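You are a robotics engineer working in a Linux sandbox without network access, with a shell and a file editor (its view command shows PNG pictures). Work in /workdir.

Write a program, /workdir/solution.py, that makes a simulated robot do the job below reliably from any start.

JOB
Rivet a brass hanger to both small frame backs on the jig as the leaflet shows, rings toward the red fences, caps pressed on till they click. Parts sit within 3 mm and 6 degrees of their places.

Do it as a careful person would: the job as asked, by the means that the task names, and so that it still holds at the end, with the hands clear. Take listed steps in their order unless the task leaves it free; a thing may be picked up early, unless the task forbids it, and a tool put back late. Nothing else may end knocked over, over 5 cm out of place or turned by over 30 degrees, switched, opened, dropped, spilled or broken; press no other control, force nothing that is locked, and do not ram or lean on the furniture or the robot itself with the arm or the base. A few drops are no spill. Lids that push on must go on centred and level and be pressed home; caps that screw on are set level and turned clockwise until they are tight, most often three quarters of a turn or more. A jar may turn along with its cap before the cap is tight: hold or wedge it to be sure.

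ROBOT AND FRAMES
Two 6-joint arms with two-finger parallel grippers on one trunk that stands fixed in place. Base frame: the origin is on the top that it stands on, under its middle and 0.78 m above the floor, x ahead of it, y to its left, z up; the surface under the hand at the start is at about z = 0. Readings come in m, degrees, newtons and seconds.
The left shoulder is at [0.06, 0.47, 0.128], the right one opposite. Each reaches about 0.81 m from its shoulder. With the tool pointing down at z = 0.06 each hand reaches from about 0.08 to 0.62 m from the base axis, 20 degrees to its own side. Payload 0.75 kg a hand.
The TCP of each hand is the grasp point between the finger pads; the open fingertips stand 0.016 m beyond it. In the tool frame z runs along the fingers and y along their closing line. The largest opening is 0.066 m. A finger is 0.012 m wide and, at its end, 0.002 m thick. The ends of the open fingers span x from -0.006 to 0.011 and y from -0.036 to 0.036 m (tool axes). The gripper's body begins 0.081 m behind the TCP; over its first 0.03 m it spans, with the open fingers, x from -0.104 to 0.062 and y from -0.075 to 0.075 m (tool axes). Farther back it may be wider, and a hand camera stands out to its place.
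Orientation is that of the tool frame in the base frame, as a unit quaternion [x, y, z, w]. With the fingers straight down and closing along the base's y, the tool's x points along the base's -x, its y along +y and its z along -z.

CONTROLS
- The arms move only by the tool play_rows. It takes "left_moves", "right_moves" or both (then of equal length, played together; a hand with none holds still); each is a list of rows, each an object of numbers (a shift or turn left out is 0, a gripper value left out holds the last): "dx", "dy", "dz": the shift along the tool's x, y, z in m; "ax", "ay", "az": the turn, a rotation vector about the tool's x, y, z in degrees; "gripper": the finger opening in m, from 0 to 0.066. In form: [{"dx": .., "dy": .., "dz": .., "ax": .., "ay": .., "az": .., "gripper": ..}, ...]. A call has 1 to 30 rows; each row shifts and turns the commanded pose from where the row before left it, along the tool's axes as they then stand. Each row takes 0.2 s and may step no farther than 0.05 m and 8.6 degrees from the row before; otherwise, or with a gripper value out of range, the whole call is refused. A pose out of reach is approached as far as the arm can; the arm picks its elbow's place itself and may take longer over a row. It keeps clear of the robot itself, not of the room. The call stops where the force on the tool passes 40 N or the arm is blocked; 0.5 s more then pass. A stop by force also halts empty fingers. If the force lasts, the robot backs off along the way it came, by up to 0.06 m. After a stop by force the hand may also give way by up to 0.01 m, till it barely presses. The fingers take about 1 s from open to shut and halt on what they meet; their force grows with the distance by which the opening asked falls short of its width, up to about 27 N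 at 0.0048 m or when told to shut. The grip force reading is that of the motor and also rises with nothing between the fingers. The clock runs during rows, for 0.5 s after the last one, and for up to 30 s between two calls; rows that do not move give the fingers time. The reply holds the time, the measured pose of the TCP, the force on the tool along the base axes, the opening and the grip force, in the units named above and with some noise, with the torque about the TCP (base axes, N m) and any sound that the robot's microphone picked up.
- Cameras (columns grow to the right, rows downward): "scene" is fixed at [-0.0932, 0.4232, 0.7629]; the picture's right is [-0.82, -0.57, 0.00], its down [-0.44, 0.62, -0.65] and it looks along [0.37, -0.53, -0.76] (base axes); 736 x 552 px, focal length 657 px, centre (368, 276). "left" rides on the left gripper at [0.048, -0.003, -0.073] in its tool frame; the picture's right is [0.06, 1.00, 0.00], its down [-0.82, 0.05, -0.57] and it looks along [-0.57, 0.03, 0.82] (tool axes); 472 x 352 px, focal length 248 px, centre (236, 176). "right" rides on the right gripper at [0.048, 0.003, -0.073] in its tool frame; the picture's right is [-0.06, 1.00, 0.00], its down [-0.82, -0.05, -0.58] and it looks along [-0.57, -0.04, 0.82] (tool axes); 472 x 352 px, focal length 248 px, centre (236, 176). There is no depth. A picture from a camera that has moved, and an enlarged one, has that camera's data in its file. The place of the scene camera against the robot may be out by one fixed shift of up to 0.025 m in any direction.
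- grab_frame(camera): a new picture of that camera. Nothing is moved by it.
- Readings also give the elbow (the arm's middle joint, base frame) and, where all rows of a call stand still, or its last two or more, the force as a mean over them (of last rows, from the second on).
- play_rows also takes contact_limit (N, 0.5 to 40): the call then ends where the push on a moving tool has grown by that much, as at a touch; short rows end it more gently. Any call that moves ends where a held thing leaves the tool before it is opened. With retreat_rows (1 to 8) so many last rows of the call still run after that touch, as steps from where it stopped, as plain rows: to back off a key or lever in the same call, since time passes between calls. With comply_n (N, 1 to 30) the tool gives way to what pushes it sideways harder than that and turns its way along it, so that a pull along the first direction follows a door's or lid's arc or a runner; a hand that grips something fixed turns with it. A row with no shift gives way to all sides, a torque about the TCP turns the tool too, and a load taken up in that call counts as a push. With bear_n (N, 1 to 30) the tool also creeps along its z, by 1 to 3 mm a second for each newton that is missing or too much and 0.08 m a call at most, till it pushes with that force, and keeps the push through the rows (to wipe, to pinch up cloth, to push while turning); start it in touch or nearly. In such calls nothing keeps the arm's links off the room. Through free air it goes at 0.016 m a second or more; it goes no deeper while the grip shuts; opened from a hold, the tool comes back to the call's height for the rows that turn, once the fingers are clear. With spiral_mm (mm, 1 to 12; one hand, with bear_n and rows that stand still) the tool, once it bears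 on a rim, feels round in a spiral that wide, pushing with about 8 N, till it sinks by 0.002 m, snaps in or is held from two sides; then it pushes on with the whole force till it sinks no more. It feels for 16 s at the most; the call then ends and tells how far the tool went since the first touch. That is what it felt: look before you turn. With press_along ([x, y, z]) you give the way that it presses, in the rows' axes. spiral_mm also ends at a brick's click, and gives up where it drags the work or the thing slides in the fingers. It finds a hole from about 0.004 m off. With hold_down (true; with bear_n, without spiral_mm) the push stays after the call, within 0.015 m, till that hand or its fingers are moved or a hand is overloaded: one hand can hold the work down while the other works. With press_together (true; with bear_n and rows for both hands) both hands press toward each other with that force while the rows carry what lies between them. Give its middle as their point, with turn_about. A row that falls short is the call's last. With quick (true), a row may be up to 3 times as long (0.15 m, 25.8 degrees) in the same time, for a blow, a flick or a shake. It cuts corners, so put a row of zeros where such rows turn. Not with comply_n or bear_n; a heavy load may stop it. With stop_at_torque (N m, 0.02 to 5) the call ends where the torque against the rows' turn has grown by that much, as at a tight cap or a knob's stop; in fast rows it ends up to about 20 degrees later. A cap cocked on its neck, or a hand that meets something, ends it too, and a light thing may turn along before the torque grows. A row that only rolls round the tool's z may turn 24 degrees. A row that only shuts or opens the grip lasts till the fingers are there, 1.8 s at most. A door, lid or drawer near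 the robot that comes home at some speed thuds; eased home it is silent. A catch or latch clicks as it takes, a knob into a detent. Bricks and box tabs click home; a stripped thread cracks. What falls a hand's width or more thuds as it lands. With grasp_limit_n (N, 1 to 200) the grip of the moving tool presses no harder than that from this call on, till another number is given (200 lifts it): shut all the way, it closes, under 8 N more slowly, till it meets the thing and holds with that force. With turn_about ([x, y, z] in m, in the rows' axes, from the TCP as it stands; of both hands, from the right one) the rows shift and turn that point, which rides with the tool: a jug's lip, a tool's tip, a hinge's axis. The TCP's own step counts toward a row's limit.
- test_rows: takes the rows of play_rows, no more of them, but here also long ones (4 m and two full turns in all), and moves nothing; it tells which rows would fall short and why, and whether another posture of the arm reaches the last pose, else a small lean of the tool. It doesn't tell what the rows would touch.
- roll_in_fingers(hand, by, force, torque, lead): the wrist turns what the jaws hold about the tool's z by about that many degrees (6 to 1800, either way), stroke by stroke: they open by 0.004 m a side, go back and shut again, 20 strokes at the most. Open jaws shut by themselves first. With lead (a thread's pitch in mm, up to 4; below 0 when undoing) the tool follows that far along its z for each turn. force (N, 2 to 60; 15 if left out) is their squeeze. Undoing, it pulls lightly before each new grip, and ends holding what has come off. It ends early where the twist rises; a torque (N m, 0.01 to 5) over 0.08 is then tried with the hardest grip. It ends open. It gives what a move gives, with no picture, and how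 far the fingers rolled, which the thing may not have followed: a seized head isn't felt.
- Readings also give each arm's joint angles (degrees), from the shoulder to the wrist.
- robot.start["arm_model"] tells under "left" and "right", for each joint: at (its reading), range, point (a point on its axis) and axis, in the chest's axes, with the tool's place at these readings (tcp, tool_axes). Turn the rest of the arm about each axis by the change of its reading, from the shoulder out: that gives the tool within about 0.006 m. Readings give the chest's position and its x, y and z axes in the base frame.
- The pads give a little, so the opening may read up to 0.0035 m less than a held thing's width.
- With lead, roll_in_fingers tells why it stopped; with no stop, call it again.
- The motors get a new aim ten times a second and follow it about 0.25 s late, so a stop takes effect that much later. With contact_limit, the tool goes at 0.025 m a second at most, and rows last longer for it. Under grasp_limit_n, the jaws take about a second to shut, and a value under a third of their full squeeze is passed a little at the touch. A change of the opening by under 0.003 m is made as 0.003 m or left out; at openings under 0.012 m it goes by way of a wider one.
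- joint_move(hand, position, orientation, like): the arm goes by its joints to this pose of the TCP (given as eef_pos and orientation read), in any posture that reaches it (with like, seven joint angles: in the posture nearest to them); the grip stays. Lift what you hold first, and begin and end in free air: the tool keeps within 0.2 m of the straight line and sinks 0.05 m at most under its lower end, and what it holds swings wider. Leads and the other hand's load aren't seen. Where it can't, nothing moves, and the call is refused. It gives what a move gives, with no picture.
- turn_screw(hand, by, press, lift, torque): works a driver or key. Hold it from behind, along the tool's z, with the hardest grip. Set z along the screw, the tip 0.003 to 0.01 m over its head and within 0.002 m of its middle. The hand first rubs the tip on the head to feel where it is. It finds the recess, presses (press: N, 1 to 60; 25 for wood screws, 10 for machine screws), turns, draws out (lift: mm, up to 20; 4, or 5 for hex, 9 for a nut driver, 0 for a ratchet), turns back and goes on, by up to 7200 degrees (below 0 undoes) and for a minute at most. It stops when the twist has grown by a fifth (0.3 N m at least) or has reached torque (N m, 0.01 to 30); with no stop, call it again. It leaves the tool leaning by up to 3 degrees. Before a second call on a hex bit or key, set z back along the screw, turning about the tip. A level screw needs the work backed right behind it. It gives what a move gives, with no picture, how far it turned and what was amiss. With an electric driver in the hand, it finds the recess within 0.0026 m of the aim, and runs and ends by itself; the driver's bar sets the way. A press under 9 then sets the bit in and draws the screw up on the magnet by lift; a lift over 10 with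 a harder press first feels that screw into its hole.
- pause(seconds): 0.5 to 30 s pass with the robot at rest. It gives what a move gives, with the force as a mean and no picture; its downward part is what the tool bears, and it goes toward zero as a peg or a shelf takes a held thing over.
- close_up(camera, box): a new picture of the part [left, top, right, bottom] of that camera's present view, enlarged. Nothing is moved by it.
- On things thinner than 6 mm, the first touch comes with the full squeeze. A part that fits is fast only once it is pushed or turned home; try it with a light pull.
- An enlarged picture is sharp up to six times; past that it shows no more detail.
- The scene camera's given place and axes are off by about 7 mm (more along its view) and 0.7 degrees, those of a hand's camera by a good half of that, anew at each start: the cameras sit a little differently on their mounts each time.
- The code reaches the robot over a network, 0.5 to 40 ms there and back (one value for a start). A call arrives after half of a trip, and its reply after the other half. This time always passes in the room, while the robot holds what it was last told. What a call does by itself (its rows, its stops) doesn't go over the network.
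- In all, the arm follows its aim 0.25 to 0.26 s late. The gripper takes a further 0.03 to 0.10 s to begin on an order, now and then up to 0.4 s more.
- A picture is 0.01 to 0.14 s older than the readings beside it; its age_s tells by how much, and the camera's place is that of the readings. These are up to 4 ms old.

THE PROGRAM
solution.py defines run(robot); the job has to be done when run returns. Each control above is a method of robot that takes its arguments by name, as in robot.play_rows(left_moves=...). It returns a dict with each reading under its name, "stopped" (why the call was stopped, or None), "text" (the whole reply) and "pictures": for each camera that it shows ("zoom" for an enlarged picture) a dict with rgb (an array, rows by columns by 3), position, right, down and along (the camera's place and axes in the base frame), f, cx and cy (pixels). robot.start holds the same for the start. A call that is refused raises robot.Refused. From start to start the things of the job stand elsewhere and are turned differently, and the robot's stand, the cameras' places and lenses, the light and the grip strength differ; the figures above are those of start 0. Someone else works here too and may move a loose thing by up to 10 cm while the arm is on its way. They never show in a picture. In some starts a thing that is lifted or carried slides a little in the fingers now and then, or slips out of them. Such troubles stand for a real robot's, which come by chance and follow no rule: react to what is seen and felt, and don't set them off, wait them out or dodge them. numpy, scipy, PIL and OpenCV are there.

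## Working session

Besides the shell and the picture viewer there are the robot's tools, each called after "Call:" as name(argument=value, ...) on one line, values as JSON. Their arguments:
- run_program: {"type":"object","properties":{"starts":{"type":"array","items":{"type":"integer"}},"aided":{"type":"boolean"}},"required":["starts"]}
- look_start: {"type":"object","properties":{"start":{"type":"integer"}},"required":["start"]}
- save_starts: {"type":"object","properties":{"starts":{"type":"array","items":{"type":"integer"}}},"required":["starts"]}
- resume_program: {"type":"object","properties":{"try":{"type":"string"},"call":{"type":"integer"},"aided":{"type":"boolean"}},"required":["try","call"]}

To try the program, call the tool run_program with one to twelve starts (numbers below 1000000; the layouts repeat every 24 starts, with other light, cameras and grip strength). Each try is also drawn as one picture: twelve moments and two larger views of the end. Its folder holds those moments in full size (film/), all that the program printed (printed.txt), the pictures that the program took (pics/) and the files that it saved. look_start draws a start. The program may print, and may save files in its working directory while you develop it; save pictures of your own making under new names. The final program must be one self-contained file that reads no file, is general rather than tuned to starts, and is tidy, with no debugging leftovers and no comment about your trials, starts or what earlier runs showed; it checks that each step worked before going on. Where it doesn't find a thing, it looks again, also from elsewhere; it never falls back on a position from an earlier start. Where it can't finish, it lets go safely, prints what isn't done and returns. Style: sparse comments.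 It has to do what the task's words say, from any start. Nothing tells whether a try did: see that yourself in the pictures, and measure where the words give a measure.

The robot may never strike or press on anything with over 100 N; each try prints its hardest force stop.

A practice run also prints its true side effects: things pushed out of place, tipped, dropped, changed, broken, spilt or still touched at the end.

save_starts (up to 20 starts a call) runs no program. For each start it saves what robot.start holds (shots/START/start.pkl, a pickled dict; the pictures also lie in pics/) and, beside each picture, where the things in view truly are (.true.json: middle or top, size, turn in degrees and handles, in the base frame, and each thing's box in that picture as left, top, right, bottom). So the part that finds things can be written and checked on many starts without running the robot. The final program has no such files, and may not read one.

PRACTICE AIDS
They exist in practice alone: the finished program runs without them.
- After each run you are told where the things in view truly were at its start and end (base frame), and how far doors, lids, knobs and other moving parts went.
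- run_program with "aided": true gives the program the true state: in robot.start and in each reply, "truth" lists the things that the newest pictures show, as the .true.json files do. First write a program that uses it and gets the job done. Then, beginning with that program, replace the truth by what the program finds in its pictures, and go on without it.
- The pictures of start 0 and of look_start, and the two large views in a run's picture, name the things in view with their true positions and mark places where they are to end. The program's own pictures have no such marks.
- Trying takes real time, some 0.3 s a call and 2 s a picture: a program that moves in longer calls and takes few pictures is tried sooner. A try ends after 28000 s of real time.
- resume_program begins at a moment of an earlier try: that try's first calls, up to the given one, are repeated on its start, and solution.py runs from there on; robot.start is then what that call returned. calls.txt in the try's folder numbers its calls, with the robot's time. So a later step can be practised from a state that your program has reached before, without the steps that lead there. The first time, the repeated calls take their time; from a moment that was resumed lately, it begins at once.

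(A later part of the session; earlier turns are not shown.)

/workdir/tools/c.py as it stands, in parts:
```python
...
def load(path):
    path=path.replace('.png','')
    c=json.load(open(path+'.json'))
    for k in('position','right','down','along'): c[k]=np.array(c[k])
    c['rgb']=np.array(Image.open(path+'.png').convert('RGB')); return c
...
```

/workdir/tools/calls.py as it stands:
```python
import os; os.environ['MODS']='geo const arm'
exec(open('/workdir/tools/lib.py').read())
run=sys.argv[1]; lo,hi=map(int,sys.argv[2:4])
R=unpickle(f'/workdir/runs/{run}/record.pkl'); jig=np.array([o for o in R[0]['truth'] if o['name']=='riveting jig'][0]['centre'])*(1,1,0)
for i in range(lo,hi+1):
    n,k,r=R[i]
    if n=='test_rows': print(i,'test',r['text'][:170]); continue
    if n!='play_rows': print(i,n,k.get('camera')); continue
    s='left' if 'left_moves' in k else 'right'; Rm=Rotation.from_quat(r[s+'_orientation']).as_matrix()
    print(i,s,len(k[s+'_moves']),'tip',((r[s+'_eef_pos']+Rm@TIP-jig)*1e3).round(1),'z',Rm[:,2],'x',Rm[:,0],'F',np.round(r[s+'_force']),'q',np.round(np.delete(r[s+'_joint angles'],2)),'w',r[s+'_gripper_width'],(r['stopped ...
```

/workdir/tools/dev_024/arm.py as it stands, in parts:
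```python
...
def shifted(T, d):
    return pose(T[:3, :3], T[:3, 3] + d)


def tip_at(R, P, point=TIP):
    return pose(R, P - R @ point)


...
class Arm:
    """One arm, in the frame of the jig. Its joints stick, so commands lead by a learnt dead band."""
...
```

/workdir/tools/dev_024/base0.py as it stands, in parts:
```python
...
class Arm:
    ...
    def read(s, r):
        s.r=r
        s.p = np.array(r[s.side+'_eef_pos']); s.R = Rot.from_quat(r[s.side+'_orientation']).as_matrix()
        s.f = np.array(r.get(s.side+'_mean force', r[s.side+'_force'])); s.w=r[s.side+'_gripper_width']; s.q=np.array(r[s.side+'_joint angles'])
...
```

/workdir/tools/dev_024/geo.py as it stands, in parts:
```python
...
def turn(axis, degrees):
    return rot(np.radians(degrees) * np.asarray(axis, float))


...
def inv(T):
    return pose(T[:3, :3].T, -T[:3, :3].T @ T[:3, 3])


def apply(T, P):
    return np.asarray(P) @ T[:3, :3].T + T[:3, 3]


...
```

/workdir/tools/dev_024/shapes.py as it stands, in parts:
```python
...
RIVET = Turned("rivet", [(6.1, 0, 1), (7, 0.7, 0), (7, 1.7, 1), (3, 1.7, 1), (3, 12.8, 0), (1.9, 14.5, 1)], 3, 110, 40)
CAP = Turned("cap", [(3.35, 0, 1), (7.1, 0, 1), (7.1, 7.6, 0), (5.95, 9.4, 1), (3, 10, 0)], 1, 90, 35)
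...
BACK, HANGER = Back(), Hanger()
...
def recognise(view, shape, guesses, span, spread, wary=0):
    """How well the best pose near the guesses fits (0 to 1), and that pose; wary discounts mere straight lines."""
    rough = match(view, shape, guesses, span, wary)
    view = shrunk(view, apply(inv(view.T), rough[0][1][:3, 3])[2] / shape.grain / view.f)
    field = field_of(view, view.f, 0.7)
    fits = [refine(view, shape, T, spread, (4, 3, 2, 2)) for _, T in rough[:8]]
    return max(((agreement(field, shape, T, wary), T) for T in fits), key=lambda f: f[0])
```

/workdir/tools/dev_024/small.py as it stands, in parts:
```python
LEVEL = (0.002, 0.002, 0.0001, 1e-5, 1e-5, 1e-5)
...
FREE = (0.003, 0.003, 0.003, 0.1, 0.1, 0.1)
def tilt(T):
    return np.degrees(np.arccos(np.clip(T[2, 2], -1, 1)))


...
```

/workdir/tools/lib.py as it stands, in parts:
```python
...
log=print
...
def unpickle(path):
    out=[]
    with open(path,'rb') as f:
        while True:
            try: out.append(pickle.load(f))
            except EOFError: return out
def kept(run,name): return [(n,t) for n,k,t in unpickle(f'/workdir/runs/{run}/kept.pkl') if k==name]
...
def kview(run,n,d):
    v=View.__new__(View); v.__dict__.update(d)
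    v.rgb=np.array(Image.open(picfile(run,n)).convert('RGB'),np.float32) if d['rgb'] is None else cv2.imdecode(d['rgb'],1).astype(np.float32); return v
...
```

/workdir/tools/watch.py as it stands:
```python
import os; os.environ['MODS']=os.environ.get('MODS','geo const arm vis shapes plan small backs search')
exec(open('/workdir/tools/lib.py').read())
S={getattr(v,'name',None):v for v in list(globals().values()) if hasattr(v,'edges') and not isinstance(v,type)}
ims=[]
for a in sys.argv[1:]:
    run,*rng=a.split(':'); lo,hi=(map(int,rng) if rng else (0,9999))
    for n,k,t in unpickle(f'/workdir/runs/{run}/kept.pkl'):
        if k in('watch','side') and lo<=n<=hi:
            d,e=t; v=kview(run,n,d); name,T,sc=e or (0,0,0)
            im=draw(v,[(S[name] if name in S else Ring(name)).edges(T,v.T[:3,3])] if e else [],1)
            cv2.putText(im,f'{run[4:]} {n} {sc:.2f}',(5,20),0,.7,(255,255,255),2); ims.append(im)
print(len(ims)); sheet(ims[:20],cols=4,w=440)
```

```bash
cd /workdir && export OMP_NUM_THREADS=1 && awk '/set_cap/{f=1} f' runs/024_start15/log.txt | grep -v "resync\|identify.*-$" | cut -c1-190 | head -48; python3 tools/watch.py 024_start15:380:450; python3 tools/calls.py 024_start15 392 404
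```

```text
[369] ----- set_cap -1
[371] survey right [   2.57 -230.09  249.41] 0
[374] identify cap [0.49 0.27] [ 131.8  -307.08   17.01] 0 cap z17 t0 d7
[378] identify cap [0.47 0.48] [ 131.02 -307.04   17.03] 0 cap z17 t0 d1
[381] identify cap [0.47 0.32] [ 131.36 -306.77   17.03] 0 cap z17 t0 d1
[381] found [ 131.36 -306.77   17.03] 0
[384] pick right cap 0 -30 0 False 25 [ 0. -0.  0.] seen 0.48 [-0.03 -0.37  0.58]
[387] poise 2 [-0.32 -0.77 -0.9 ] elbow 113
[388] at [ 0.45 -0.1  -0.18]
[390] in hand 0.52 0.0131 [-0.14  0.07 -0.06] free 0.53 [-0.13  0.08  0.4 ] [-0. -0.  0.] cap z17 t0 d1 z18
[392] in hand 0.68 0.0131 [ 0.02  0.03 -0.09] free 0.68 [-0.15  0.09  0.43] [-0. -1. -0.] cap z42 t0 d0 z43
[396] target 0.54 [ 0.72 -0.08  0.  ]
[397] in hand 0.7 0.0131 [ 0.05 -0.01 -0.03] free 0.70 [-0.02  0.02  0.1 ] [ 1. -0.  0.] cap z80 t1 d0 z80
[401] poise 2 [ 0.   -0.35 -0.16] elbow 92
[403] in hand 0.36 0.0128 [ 0.31 -0.02  0.01] free 0.36 [ 0.27  0.25 -0.81] [-2. -1. -0.] cap z62 t29 d1 z61
[403] down [ 1.74  2.93 -4.93] 0.3 [-2.99 -4.41  0.73]
[406] in hand 0.29 0.0128 [0.32 0.08 0.02] free 0.31 [ 0.06 -0.06 -0.38] [-3. -1.  0.] cap z72 t29 d0 z71
[414] poise 6 [-0.14  0.1   0.2 ] elbow 92
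[416] in hand 0.35 0.0127 [-0.74  0.17 -0.06] free 0.48 [-0.54 -1.41  1.97] [-4.  2.  1.] cap z61 t21 d1 z60
[416] down [ 0.94  1.39 -5.9 ] 0.8 [-3.54 -5.06  0.11]
[419] in hand 0.3 0.0127 [-0.04 -0.01 -0.01] free 0.35 [-0.59 -1.16  1.83] [-3.  0.  0.] rivet z53 t0 d1 z75
[421] poise 0 [-0.01  0.17  0.77] elbow 92
[423] in hand 0.2 0.0127 [4.48 0.89 0.07] free 0.33 [ 0.12 -0.22  0.75] [-1.  3. -0.] rivet z53 t5 d4 z65
[423] down [ 0.67  1.33 -0.96] 0.0 [-4.96 -6.37  6.97]
[426] in hand 0.16 0.0127 [ 4.38 -0.11  0.08] free 0.15 [-0.07  0.02  1.79] [-2. -0. -0.] rivet z53 t0 d8 z77
[432] poise 4 [-0.43 -0.01  0.05] elbow 90
[434] in hand 0.14 0.0127 [2.   1.11 0.01] free 0.15 [-0.36 -2.55 -0.35] [-0. -4.  0.] rivet z53 t0 d1 z63
[434] down [ 0.97  1.83 -2.75] 0.0 [-4.73 -5.99  6.86]
[436] TROUBLE the cap does not go on ['set_cap', 'set_on']
[445] inspect cap 0.19 [-4.34  0.38 -0.12] [1.97 1.75 0.  ]
[448] inspect cap 0.2 [-1.24 -0.72 -0.17] [-0.11 -1.5   0.  ]
[448] ----- set_cap -1
[451] survey right [-150.26  -59.1   250.83] 0
[455] identify cap [0.19 0.23] [ 36.51 -61.1   58.1 ] 90 rivet z53 t0 d2
[456] identify cap [0.17 0.21] [ 35.21 -64.35  58.1 ] 90 rivet z53 t0 d7
[457] identify cap [0.26 0.18] [-20.52 -54.52  58.07] 90 cap z58 t87 d3
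[458] identify cap [0.27 0.17] [-20.89 -54.71  58.09] 90 cap z58 t87 d2
[463] identify cap [0.17 0.13] [-20.7  -55.16  58.07] 90 cap z58 t87 d0
[466] identify cap [0.23 0.15] [-20.99 -55.21  58.09] 90 cap z58 t87 d0
[468] survey right [-44.84 -57.37 252.31] 0
[480] survey right [ 55.71 -59.92 249.7 ] 180
[491] survey right [ 109.1  -228.87  252.18] -180
[494] identify cap [0.17 0.17] [ 75.34 -65.78  58.1 ] 90 hanger z78 t3 d5
[502] survey right [-97.37 -56.2  246.47] -180
[521] survey right [ 110.33 -228.56  249.09] 180
[539] survey right [   5.98 -114.25  249.86] 45
[545] identify cap [0.24 0.34] [ 38.35 -64.74  56.  ] 180 rivet z53 t0 d2
[553] survey right [-148.89  -55.68  250.64] 180
19
392 close_up right
393 test every row is in reach
394 right 30 tip [ 43.9 -52.7  77.8] z [-0.01  0.01 -1.  ] x [-0.51 -0.86 -0.01] F [1. 0. 3.] q [53. 21. 87.  1. 72. -7.] w 0.0131 
395 right 1 tip [ 43.9 -52.8  77.6] z [-0.01  0.01 -1.  ] x [-0.51 -0.86 -0.01] F [-1. -0.  2.] q [53. 21. 87.  1. 72. -7.] w 0.0131 
396 close_up right
397 close_up right
398 right 7 tip [ 38.4 -62.8  72.2] z [-0.01  0.03 -1.  ] x [-0.52 -0.86 -0.02] F [ 6.  7. -1.] q [52. 19. 91.  1. 69. -7.] w 0.0131 
399 right 6 tip [ 38.  -63.4  66.3] z [-0.01  0.04 -1.  ] x [-0.52 -0.86 -0.03] F [-4. -6. -1.] q [52. 19. 93.  2. 67. -7.] w 0.0131 
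400 right 6 tip [ 37.2 -62.1  63.9] z [-0.01  0.04 -1.  ] x [-0.51 -0.86 -0.03] F [-4. -5.  0.] q [52. 19. 93.  2. 67. -8.] w 0.0131 
401 right 6 tip [ 38.  -62.6  65.2] z [-0.01  0.03 -1.  ] x [-0.51 -0.86 -0.02] F [-4. -6.  0.] q [52. 20. 92.  2. 68. -8.] w 0.0131 
402 right 7 tip [ 39.7 -59.2  58.3] z [-0.01  0.   -1.  ] x [-0.52 -0.86  0.  ] F [-4. -4.  1.] q [53. 21. 90.  1. 68. -7.] w 0.0128 
403 close_up right
404 close_up right
```

View /tmp/a.png

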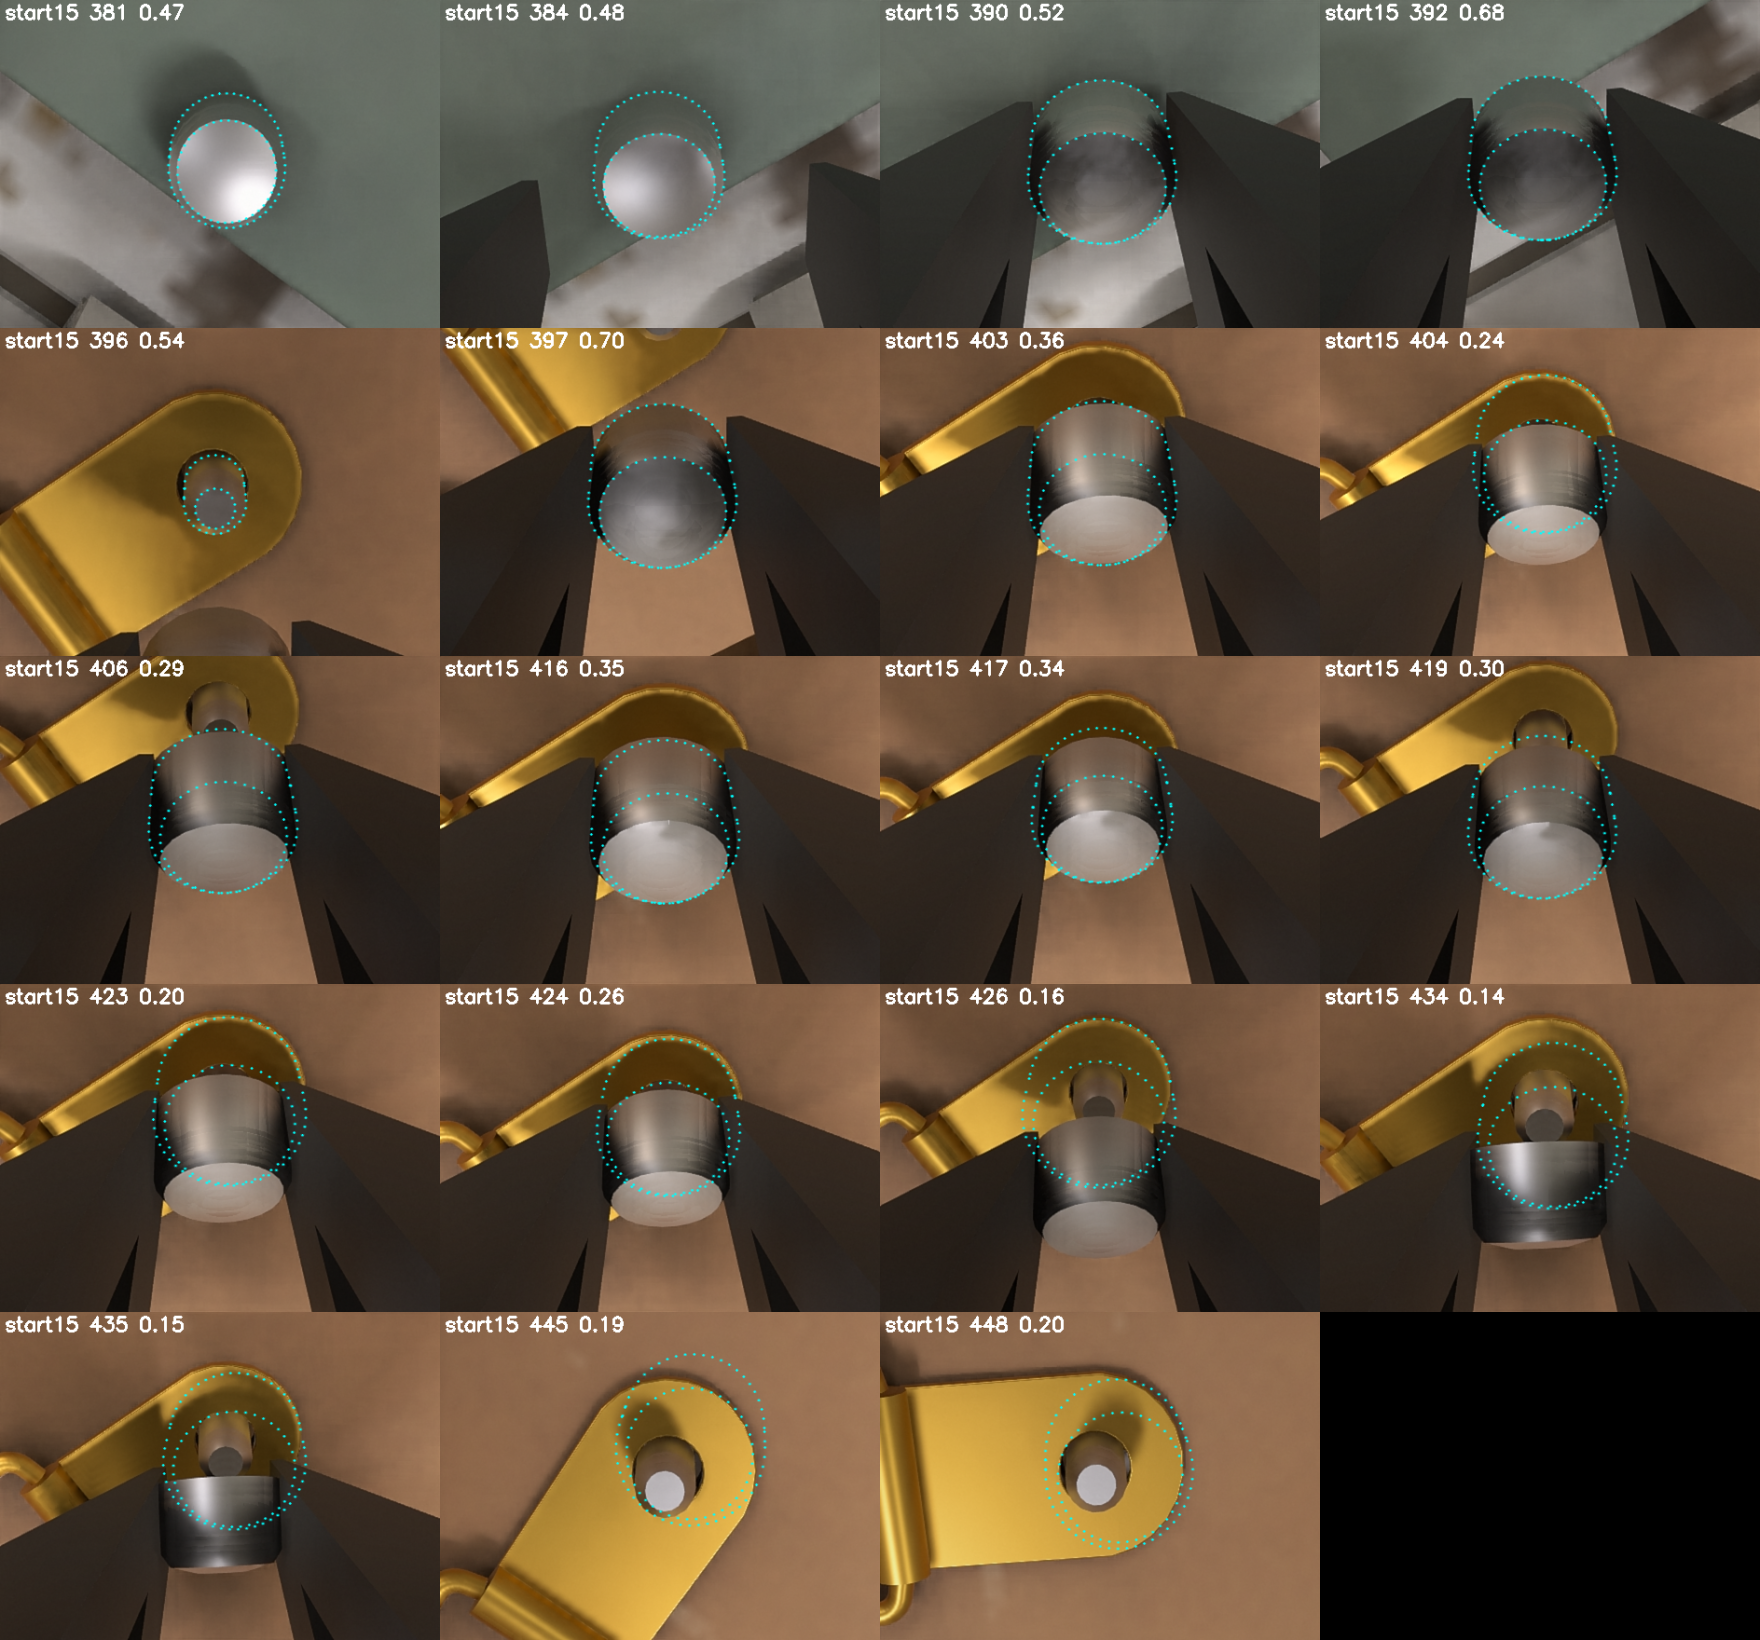

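```bash
cd /workdir && cat > /tmp/ih.py <<'E'
import os,re,glob,sys
os.environ['MODS']='geo const arm vis shapes plan small backs search'
exec(open('/workdir/tools/lib.py').read())
SH={'cap':CAP,'rivet':RIVET,'hanger':HANGER}
out=[]
for d in sorted(glob.glob('/workdir/runs/02[34]_start*')):
    run=os.path.basename(d)
    L={int(m.group(1)):m.group(0) for m in re.finditer(r'^\[(\d+)\] in hand.*$',open(d+'/log.txt').read(),re.M)}
    R=unpickle(d+'/record.pkl')
    jig=np.array([o for o in R[0]['truth'] if o['name']=='riveting jig'][0]['centre'])*(1,1,0)
    for n,k,t in unpickle(d+'/kept.pkl'):
        if k=='watch' and n in L:
            name,T,sc=t[1]; side=R[n][1]['camera']
            tr=[o for o in R[n][2].get('truth') or [] if o['name']=={'cap':'rivet cap','rivet':'press rivet','hanger':'brass hanger'}[name]]
            C=apply(T,SH[name].middle)
            dd,o=min([(np.linalg.norm(np.array(o['centre'])-jig-C),o) for o in tr],key=lambda t:t[0],default=(1,None))
            p=R[0]['pictures'][side]; 
            class Rb: start=R[0]
            mount=Arm(Rb,side).mount
            out.append(dict(run=run,n=n,name=name,T=T,sc=sc,o=o if dd<0.012 else None,view=t[0],jig=jig,tool=t[0]['T']@inv(mount)))
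print(len(out)); pickle.dump(out,open('/tmp/ih.pkl','wb'))
E
cat > /tmp/ih2.py <<'E'
import os,re,glob,sys,time
os.environ['MODS']='geo const arm vis shapes plan small backs search'
exec(open('/workdir/tools/lib.py').read())
SH={'cap':CAP,'rivet':RIVET,'hanger':HANGER}
D=pickle.load(open('/tmp/ih.pkl','rb'))[int(sys.argv[1])::2]; out=[]
for e in D:
    v=kview(e['run'],e['n'],e['view']); S=SH[e['name']]; T=e['T']; y=e['tool'][:3,1]; r=dict(e,view=None)
    for dz in (0,0.003,-0.003):
        T0=shifted(T,dz*Z); C=apply(T0,S.middle)
        a,A=recognise(v,S,[T0],0.004,LEVEL)
        b,B=recognise(v,S,[tip_at(turn(y,k)@T0[:3,:3],C,S.middle) for k in range(-48,49,8)],0.004,FREE)
        r[dz]=(a,A,b,B)
    out.append(r)
pickle.dump(out,open(f'/tmp/ih2_{sys.argv[1]}.pkl','wb'))
E
export OMP_NUM_THREADS=1; python3 /tmp/ih.py; time (python3 /tmp/ih2.py 0 & python3 /tmp/ih2.py 1; wait)
```

```text
608
real	1m42.598s
user	3m18.592s
sys	0m4.392s
```

```bash
cd /workdir && cat > /tmp/ih3.py <<'E'
import os,re,glob,sys,time
os.environ['MODS']='geo const arm vis shapes plan small backs search'
exec(open('/workdir/tools/lib.py').read())
SH={'cap':CAP,'rivet':RIVET,'hanger':HANGER}
D=pickle.load(open('/tmp/ih2_0.pkl','rb'))+pickle.load(open('/tmp/ih2_1.pkl','rb'))
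D.sort(key=lambda e:(e['run'],e['n']))
pc=lambda a:np.percentile(a,[1,5,25,50,75,95,99])
for name in SH:
    S=SH[name]; G=[e for e in D if e['name']==name and e['sc']>0.4]
    print(name,len(G))
    for dz in (0,0.003,-0.003):
        print('  dz',dz,'gain',pc([e[dz][2]-e[dz][0] for e in G]),'z err',pc([(apply(e[dz][3],S.middle)-apply(e['T'],S.middle))[2]*1e3 for e in G]))
        print('      xy',pc([np.hypot(*(e[dz][3]-e['T'])[:2,3])*1e3 for e in G]),'level xy',pc([np.hypot(*(e[dz][1]-e['T'])[:2,3])*1e3 for e in G]),'tilt',pc([np.degrees(np.arccos(min(1,e[dz][3][:3,2]@e['T'][:3,2]))) for e in G]))
for e in D:
    a,A,b,B=e[0]
    if b-a>0.06 or a<0.35:
        S=SH[e['name']]; o=e['o']
        print(e['run'],e['n'],e['name'],f"{a:.2f} {b:.2f} tilt {tilt(A):.0f} {tilt(B):.0f} true {o and o['tilt']}",(apply(B,S.middle)-apply(A,S.middle))*1e3, 'z',round(apply(B,S.middle)[2]*1e3,1),o and o['centre'][2]*1e3)
E
OMP_NUM_THREADS=1 python3 /tmp/ih3.py
```

```text
cap 186
  dz 0 gain [-0.01 -0.01  0.    0.01  0.02  0.04  0.29] z err [-0.5  -0.23  0.1   0.31  0.56  0.87  1.05]
      xy [0.01 0.03 0.07 0.15 0.26 0.45 0.85] level xy [0.   0.01 0.01 0.02 0.04 0.1  0.13] tilt [0.2  0.28 0.39 0.49 0.59 0.85 3.85]
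  dz 0.003 gain [0.12 0.16 0.23 0.28 0.31 0.37 0.4 ] z err [-0.51 -0.24  0.11  0.36  0.56  0.85  1.21]
      xy [0.01 0.03 0.07 0.15 0.27 0.42 0.86] level xy [0.8  1.23 1.44 1.6  1.85 2.02 3.36] tilt [0.2  0.26 0.39 0.47 0.58 0.76 3.97]
  dz -0.003 gain [0.2  0.22 0.29 0.32 0.35 0.41 0.49] z err [-0.64 -0.26  0.15  0.29  0.54  0.8   1.12]
      xy [0.01 0.03 0.07 0.14 0.26 0.4  0.93] level xy [0.48 1.08 1.25 1.8  2.   2.17 3.26] tilt [0.19 0.27 0.41 0.49 0.58 0.81 3.86]
rivet 122
  dz 0 gain [-0.03 -0.01  0.    0.01  0.02  0.12  0.22] z err [-0.84 -0.66 -0.11  0.38  1.31  2.82  4.67]
      xy [0.01 0.05 0.12 0.31 0.49 1.37 2.04] level xy [0.   0.   0.01 0.02 0.04 0.1  0.63] tilt [ 0.05  0.14  0.44  0.76  1.17 19.1  23.4 ]
  dz 0.003 gain [-0.    0.02  0.09  0.12  0.16  0.21  0.25] z err [-0.49 -0.16  0.29  1.05  2.18  4.97  5.85]
      xy [0.02 0.04 0.13 0.48 1.03 2.8  4.91] level xy [0.05 0.25 1.24 1.45 1.88 3.26 7.82] tilt [ 0.09  0.2   0.63  0.95  1.89 20.18 24.04]
  dz -0.003 gain [0.01 0.04 0.11 0.15 0.19 0.25 0.29] z err [-2.87 -2.18 -0.53 -0.03  1.02  2.36  2.94]
      xy [0.04 0.05 0.13 0.33 0.64 1.33 4.23] level xy [0.1  0.25 1.15 1.36 1.6  3.25 8.32] tilt [ 0.11  0.18  0.46  0.78  1.4  17.71 22.54]
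hanger 196
  dz 0 gain [-0.01 -0.    0.    0.02  0.03  0.07  0.12] z err [-1.42 -1.19 -0.47 -0.02  0.28  0.67  0.75]
      xy [0.02 0.03 0.09 0.21 0.35 0.76 1.05] level xy [0.   0.   0.02 0.03 0.05 0.12 0.42] tilt [0.15 0.26 0.72 1.23 1.71 6.88 8.72]
  dz 0.003 gain [0.1  0.13 0.18 0.24 0.28 0.33 0.36] z err [-1.44 -0.88 -0.28  0.21  0.47  0.86  2.12]
      xy [0.04 0.05 0.14 0.25 0.42 0.68 0.99] level xy [0.78 0.96 1.15 1.57 1.85 2.1  2.4 ] tilt [ 0.29  0.49  1.16  2.26  3.97  5.24 18.45]
  dz -0.003 gain [0.04 0.06 0.11 0.15 0.2  0.3  0.34] z err [-3.93 -3.   -1.5  -0.86 -0.27  0.3   0.75]
      xy [0.04 0.09 0.26 0.6  0.99 1.77 2.2 ] level xy [0.69 0.77 0.92 1.2  1.91 2.09 2.35] tilt [0.19 0.52 1.25 2.84 4.99 7.26 8.04]
023_start0 86 rivet 0.21 0.23 tilt 90 90 true 110 [ 0.17 -0.01  1.09] z 5.9 5.0
023_start0 88 rivet 0.31 0.36 tilt 90 92 true 110 [0.15 0.12 0.56] z 30.1 29.0
023_start0 106 rivet 0.32 0.43 tilt 110 113 true 110 [-0.13 -0.21 -0.34] z 55.4 56.0
023_start0 108 rivet 0.39 0.48 tilt 110 113 true 110 [-0.13 -0.11 -0.44] z 77.9 78.0
023_start0 175 rivet 0.30 0.46 tilt 110 113 true 110 [ 0.97 -0.05 -1.89] z 2.9 5.0
023_start0 177 rivet 0.32 0.55 tilt 110 116 true 110 [-3.65 -0.    4.83] z 31.3 27.0
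023_start0 198 rivet 0.50 0.58 tilt 0 23 true 1 [-2.04  3.02  3.58] z 86.0 82.0
023_start0 208 rivet 0.36 0.46 tilt 1 8 true 1 [-0.83  0.56  1.34] z 54.9 53.0
023_start10 147 rivet 0.22 0.23 tilt 0 19 true 0 [-0.73 -1.63 -0.06] z 19.4 19.0
023_start10 153 rivet 0.39 0.59 tilt 1 24 true 1 [-1.92 -2.7   2.4 ] z 75.6 73.0
023_start10 157 rivet 0.30 0.37 tilt 1 20 true 1 [-0.69 -0.62 -1.51] z 51.7 53.0
023_start12 137 rivet 0.19 0.28 tilt 0 23 true 0 [0.35 2.86 2.09] z 10.6 7.0
023_start12 139 rivet 0.30 0.39 tilt 1 19 true 0 [-0.19  3.12  3.35] z 35.0 30.0
023_start12 408 hanger 0.68 0.76 tilt 1 0 true 1 [-0.21  0.05  0.63] z 74.6 76.0
023_start12 517 hanger 0.48 0.55 tilt 0 6 true 0 [0.21 0.07 0.12] z 49.4 51.0
023_start13 225 rivet 0.33 0.34 tilt 0 0 true 0 [ 0.04  0.02 -0.04] z 7.8 7.0
023_start13 246 rivet 0.26 0.31 tilt 0 15 true 0 [-0.11 -0.29 -1.67] z 53.6 55.0
023_start13 248 rivet 0.42 0.65 tilt 1 19 true 1 [-1.1  -2.75  3.49] z 77.6 74.0
023_start13 252 rivet 0.42 0.64 tilt 1 19 true 1 [-1.71 -2.37  3.63] z 78.9 76.0
023_start13 261 rivet 0.37 0.43 tilt 1 17 true 1 [-1.04 -2.01  2.84] z 56.2 53.0
023_start14 102 rivet 0.22 0.41 tilt 1 15 true 1 [-1.69 -1.52  1.76] z 54.8 53.0
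023_start14 129 rivet 0.33 0.35 tilt 0 1 true 0 [ 0.03 -0.32 -0.66] z 18.2 19.0
023_start16 109 rivet 0.27 0.20 tilt 0 4 true 0 [ 0.4  -0.05  0.58] z 8.5 7.0
023_start16 111 rivet 0.30 0.29 tilt 0 1 true 0 [-0.    0.1   0.49] z 33.1 32.0
023_start16 116 rivet 0.33 0.33 tilt 1 1 true 1 [-0.    0.02 -0.04] z 66.2 66.0
023_start16 163 rivet 0.30 0.41 tilt 1 4 true 1 [-0.09  1.29  2.37] z 55.4 53.0
023_start18 81 rivet 0.20 0.32 tilt 91 93 true 110 [-0.38  0.18  1.64] z 6.5 5.0
023_start18 83 rivet 0.16 0.27 tilt 91 95 true 110 [ 0.02 -0.07 -0.29] z 28.5 29.0
023_start18 145 rivet 0.31 0.48 tilt 1 3 true 1 [-0.79 -0.96  2.32] z 55.4 53.0
023_start18 339 hanger 0.58 0.65 tilt 0 1 true 1 [ 0.06 -0.02  0.05] z 77.1 78.0
023_start18 350 hanger 0.47 0.54 tilt 1 2 true 4 [ 0.35  0.13 -1.38] z 69.0 70.0
023_start18 357 hanger 0.45 0.54 tilt 1 6 true 4 [ 0.04  0.07 -1.19] z 55.4 57.0
023_start22 118 rivet 0.29 0.41 tilt 0 4 true 0 [-0.35 -0.36  1.25] z 54.3 53.0
023_start22 141 rivet 0.25 0.28 tilt 0 23 true 0 [-2.4   1.31  1.28] z 20.5 19.0
023_start22 143 rivet 0.43 0.49 tilt 0 20 true 1 [-2.31  0.99  1.59] z 42.1 41.0
023_start22 147 rivet 0.26 0.29 tilt 1 15 true 1 [-0.65  1.59  1.17] z 64.8 64.0
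023_start22 157 rivet 0.33 0.41 tilt 1 19 true 0 [-1.78  1.77  1.4 ] z 54.2 53.0
023_start5 89 rivet 0.30 0.29 tilt 0 0 true 0 [ 0.37 -0.01 -0.9 ] z 7.0 7.0
023_start5 96 rivet 0.48 0.60 tilt 0 16 true 1 [-1.49 -1.77  2.12] z 75.9 72.0
023_start5 103 rivet 0.47 0.67 tilt 1 14 true 0 [-2.07 -2.51  6.67] z 63.3 55.0
024_start1 152 rivet 0.31 0.31 tilt 0 3 true 1 [ 0.75 -0.07 -1.58] z 5.9 7.0
024_start1 159 rivet 0.29 0.30 tilt 1 6 true 2 [-0.73  0.2   0.86] z 63.7 63.0
024_start1 166 rivet 0.35 0.43 tilt 1 11 true 1 [-0.97  1.07  1.86] z 54.8 53.0
024_start10 91 rivet 0.23 0.29 tilt 0 18 true 0 [-1.25 -2.5   2.54] z 22.2 19.0
024_start10 101 rivet 0.34 0.47 tilt 0 18 true 1 [-1.15 -0.84 -0.4 ] z 53.1 53.0
024_start10 520 rivet 0.35 0.37 tilt 0 1 true 0 [-0.48  0.73  1.84] z 45.3 44.0
024_start12 125 rivet 0.17 0.26 tilt 0 14 true 0 [-0.71 -0.36 -0.25] z 8.5 7.0
024_start12 127 rivet 0.31 0.37 tilt 0 18 true 0 [-0.1   2.59  2.06] z 35.5 32.0
024_start13 79 rivet 0.04 0.12 tilt 0 46 true 0 [-1.64 -2.93  0.08] z 20.2 19.0
024_start13 81 rivet 0.12 0.18 tilt 1 46 true 0 [-2.63 -0.89  0.19] z 47.0 46.0
024_start13 85 rivet 0.19 0.18 tilt 0 0 true 0 [-0.04 -0.05  0.06] z 71.8 71.0
024_start13 92 rivet 0.25 0.28 tilt 1 10 true 1 [-0.69 -0.77  0.4 ] z 53.9 53.0
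024_start13 114 rivet 0.30 0.30 tilt 0 0 true 0 [ 0.09 -0.02 -0.3 ] z 7.1 7.0
024_start13 121 rivet 0.30 0.31 tilt 1 1 true 1 [0.29 0.16 1.11] z 70.4 69.0
024_start13 133 rivet 0.32 0.35 tilt 1 1 true 0 [0.31 0.12 1.3 ] z 54.2 53.0
024_start15 148 rivet 0.38 0.44 tilt 0 21 true 0 [-0.48  1.3  -0.37] z 18.5 19.0
024_start15 150 rivet 0.45 0.57 tilt 0 24 true 0 [-2.69  3.47  4.68] z 48.3 44.0
024_start15 155 rivet 0.32 0.32 tilt 1 4 true 1 [-0.08  0.23  0.93] z 63.4 63.0
024_start15 315 hanger 0.44 0.56 tilt 0 6 true 7 [-0.6  -0.36 -1.21] z 76.3 76.0
024_start15 329 hanger 0.41 0.55 tilt 2 8 true 8 [ 0.08  0.34 -2.07] z 54.6 56.0
024_start15 403 cap 0.37 0.80 tilt 1 29 true 29 [-0.32 -0.38  1.79] z 62.3 62.0
024_start15 406 cap 0.29 0.75 tilt 1 29 true 29 [-0.15 -0.41  1.71] z 72.5 72.0
024_start15 416 cap 0.37 0.81 tilt 2 21 true 21 [-0.29 -0.83  1.91] z 61.6 61.0
024_start15 419 cap 0.30 0.38 tilt 0 31 true 21 [-0.8  -1.11  2.75] z 78.0 71.0
024_start15 423 cap 0.25 0.34 tilt 0 3 true 30 [-0.   -0.29  1.06] z 65.6 61.0
024_start15 426 cap 0.17 0.41 tilt 2 25 true None [ 0.2  -0.18  2.37] z 79.5 None
024_start15 434 cap 0.14 0.31 tilt 1 32 true 61 [1.04 2.99 0.18] z 62.9 60.0
024_start15 1021 cap 0.43 0.76 tilt 90 85 true 86 [0.67 0.35 1.11] z 59.3 58.0
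024_start15 1023 cap 0.48 0.76 tilt 90 86 true 87 [0.82 0.11 0.62] z 80.4 79.0
024_start20 95 rivet 0.34 0.37 tilt 0 1 true 0 [ 0.39  0.07 -1.31] z 6.3 7.0
024_start20 128 rivet 0.34 0.41 tilt 0 4 true 0 [-0.69  1.38  1.77] z 21.6 19.0
024_start20 141 rivet 0.19 0.47 tilt 1 4 true 1 [0.36 1.3  2.45] z 55.7 53.0
024_start20 420 cap 0.32 0.47 tilt 90 88 true 91 [-0.7  -0.26  0.85] z 1.0 0.0
024_start20 422 cap 0.34 0.42 tilt 90 88 true 90 [-0.64 -0.29  0.75] z 26.4 26.0
024_start20 2253 cap 0.38 0.75 tilt 90 86 true 87 [ 0.02 -0.89  1.69] z 56.8 55.0
024_start20 2255 cap 0.41 0.78 tilt 90 87 true 87 [-0.09 -0.83  1.52] z 78.9 78.0
024_start21 80 rivet 0.33 0.32 tilt 0 2 true 0 [ 0.17 -0.12  0.53] z 20.3 19.0
024_start21 91 rivet 0.30 0.40 tilt 1 6 true 1 [0.31 0.17 0.39] z 54.0 53.0
024_start21 117 rivet 0.26 0.29 tilt 0 8 true 0 [ 0.1   0.87 -0.02] z 19.9 19.0
024_start21 119 rivet 0.29 0.30 tilt 1 1 true 1 [0.07 0.04 0.34] z 40.2 39.0
024_start21 123 rivet 0.30 0.31 tilt 0 1 true 1 [ 0.05 -0.01  0.26] z 74.1 73.0
024_start21 130 rivet 0.26 0.25 tilt 0 34 true 0 [ 1.46  2.08 -0.23] z 53.3 53.0
024_start23 100 rivet 0.42 0.49 tilt 110 112 true 110 [ 0.18 -0.04 -0.48] z 4.3 5.0
024_start23 126 rivet 0.54 0.63 tilt 0 0 true 0 [-0.27 -0.74  1.71] z 79.8 79.0
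024_start23 135 rivet 0.32 0.38 tilt 1 17 true 1 [-2.83 -2.7   4.38] z 56.7 53.0
024_start23 365 hanger 0.54 0.65 tilt 1 4 true 1 [ 0.14 -0.01  0.05] z 77.5 79.0
024_start4 125 rivet 0.18 0.19 tilt 0 8 true 0 [ 0.06 -0.22 -0.05] z 19.3 19.0
024_start4 127 rivet 0.28 0.35 tilt 0 19 true 0 [-0.88  2.72  2.56] z 45.4 42.0
024_start4 132 rivet 0.28 0.38 tilt 1 15 true 1 [-1.    1.45  0.75] z 71.7 71.0
024_start4 143 rivet 0.34 0.38 tilt 1 18 true 1 [-1.47  1.79  2.38] z 55.6 53.0
024_start4 313 hanger 0.34 0.54 tilt 0 5 true 1 [ 1.31  0.32 -3.15] z 69.3 70.0
024_start4 322 hanger 0.28 0.57 tilt 0 0 true 1 [ 1.93  0.73 -2.64] z 59.5 60.0
024_start4 325 hanger 0.31 0.54 tilt 1 1 true 1 [ 1.14  0.37 -2.89] z 68.9 69.0
024_start4 334 hanger 0.27 0.49 tilt 2 4 true 1 [ 0.88 -0.23 -2.34] z 60.0 60.0
024_start4 337 hanger 0.32 0.51 tilt 2 3 true 1 [ 1.33  0.59 -3.59] z 67.8 69.0
024_start4 343 hanger 0.32 0.48 tilt 2 3 true 1 [ 0.67 -0.1  -2.8 ] z 59.5 60.0
024_start6 88 rivet 0.40 0.59 tilt 1 21 true 1 [-2.22 -1.88  2.75] z 75.0 72.0
024_start6 95 rivet 0.30 0.46 tilt 1 4 true 1 [-0.12 -0.47  1.73] z 54.7 53.0
024_start6 305 hanger 0.60 0.67 tilt 0 0 true 0 [-0.22  0.03  0.58] z 52.6 53.0
024_start6 309 hanger 0.53 0.60 tilt 1 3 true 1 [-0.01 -0.    0.29] z 76.5 78.0
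024_start9 366 hanger 0.46 0.59 tilt 1 48 true 1 [ 6.34 -5.04 -0.41] z 56.9 58.0
```

```bash
cd /workdir && grep -h "TROUBLE" runs/0{19,2[0-4]}_start*/log.txt | sed 's/^\[[0-9]*\] //' | sort | uniq -c | sort -rn | head -30; grep -l "left the hand" runs/*/log.txt; grep -h "held" runs/02[2-4]_start*/log.txt | awk '{print}' | sed 's/.*held [0-9.]* [0-9.]* \[//; s/\].*//' | awk '{d=sqrt($1*$1+$2*$2+$3*$3); if(d>6) c++; n++} END{print c,n}'; tail -5 runs/024_start12/printed.txt; grep -n -B8 -A6 TROUBLE runs/024_start12/log.txt | cut -c1-200; grep -n "TROUBLE\|found\|-----" runs/024_start2/log.txt | cut -c1-160
```

```text
     10 TROUBLE no rivet is to be found ['set_rivet', 'fetch', 'seek', 'find']
      7 TROUBLE the rivet is no longer where it was ['set_rivet', 'fetch', 'pick']
      7 TROUBLE the fingers missed the rivet ['set_rivet', 'fetch', 'pick']
      7 TROUBLE the end of the frame back is out of reach ['set_back', 'take_back']
      5 TROUBLE the hanger cannot be brought to the rivet in this grip ['set_hanger']
      5 TROUBLE the cap is no longer where it was ['set_cap', 'fetch', 'pick']
      2 TROUBLE the left arm was stopped: stopped in row 6 (left hand): the force on the tool passed its limit at 40 N (the readings are from after the stop); the commanded pose is now the measured one ['set_cap', 'fetch', 'pick', 'poise', 'follow']
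      2 TROUBLE the left arm was stopped: stopped in row 5 (left hand): the force on the tool passed its limit at 40 N (the readings are from after the stop); the commanded pose is now the measured one ['set_cap', 'fetch', 'pick', 'poise', 'follow']
      2 TROUBLE no clear way for the left hand ['set_rivet', 'set_on', 'travel']
      2 TROUBLE no cap is to be found ['set_cap', 'fetch', 'seek']
      1 TROUBLE the rivet is out of reach ['set_rivet', 'fetch', 'pick']
      1 TROUBLE the left arm was stopped: stopped in row 8 (left hand): the force on the tool passed its limit at 40 N (the readings are from after the stop); the commanded pose is now the measured one ['set_cap', 'fetch', 'pick', 'poise', 'follow']
      1 TROUBLE the left arm was stopped: stopped in row 7 (left hand): the force on the tool passed its limit at 40 N (the readings are from after the stop); the commanded pose is now the measured one ['set_cap', 'fetch', 'pick', 'poise', 'follow']
      1 TROUBLE the hanger does not go on ['set_hanger', 'set_on']
      1 TROUBLE the fingers missed the cap ['set_cap', 'fetch', 'pick']
      1 TROUBLE the cap is out of reach ['set_cap', 'fetch', 'pick']
      1 TROUBLE the cap does not go on ['set_cap', 'set_on']
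      1 TROUBLE no clear way for the left hand ['set_hanger', 'set_on', 'travel']
5 112
no clear way for the left hand
74-[114] identify rivet [0.61 0.25] [-133.94  355.89    7.25] 0 rivet z7 t0 d2
75-[118] identify rivet [0.68 0.27] [-133.79  354.17    7.31] 0 rivet z7 t0 d2
76-[118] found [-133.79  354.17    7.31] 0
77-[121] pick left rivet 0 -90 0 False 17 [-0. -0.  0.] seen 0.72 [0.38 0.12 1.44]
78-[122] poise 0 [ 0.5  -0.33  0.71] elbow 143
79-[123] at [-0.15 -0.15 -0.2 ]
80-[125] in hand 0.18 0.0048 [ 0.3  -1.18 -0.  ] free 0.22 [0.88 0.71 1.16] [ 2. -4.  0.] rivet z7 t0 d1 z9
81-[127] in hand 0.33 0.0048 [ 0.34  0.08 -0.01] free 0.31 [0.07 0.47 1.45] [-1. -1.  0.] rivet z32 t0 d1 z33
82:[127] TROUBLE no clear way for the left hand ['set_rivet', 'set_on', 'travel']
83-[133] resync left [-0.06 -0.94 -0.14  0.03  0.34 -0.08]
84-[135] resync left [-0.01 -3.94  9.27  0.22 -4.74  0.2 ]
85-[136] inspect rivet 0.31 [-0.54  0.26  0.12] [-0.6  -6.51 -0.01]
86-[138] resync left [-0.07 -0.86 -0.53  0.08  0.34  0.17]
87-[139] inspect rivet 0.32 [-0.45 -0.47  0.13] [-1.76  0.74 -0.02]
88-[139] ----- set_rivet 1
47:[62] ----- set_rivet -1
57:[84] found [-111.2  -172.26   19.24] 0
69:[115] ----- set_rivet 1
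89:[154] found [148.95 201.61   4.72] 110
92:[157] TROUBLE the rivet is no longer where it was ['set_rivet', 'fetch', 'pick']
95:[163] ----- set_rivet 1
179:[305] found [ 24.13 142.95  19.28] 0
193:[331] ----- set_back 1
210:[384] ----- set_back -1
233:[458] ----- set_hanger 1
249:[492] ----- set_hanger -1
263:[527] ----- set_cap -1
269:[538] found [ 109.76 -171.     17.01] 0
271:[541] TROUBLE the cap is no longer where it was ['set_cap', 'fetch', 'pick']
274:[547] ----- set_cap -1
278:[555] found [  81.66 -218.32   17.05] 0
290:[587] ----- press_cap -1
298:[602] ----- set_cap 1
304:[612] found [114.74 155.96  17.05] 0
320:[646] ----- press_cap 1
```

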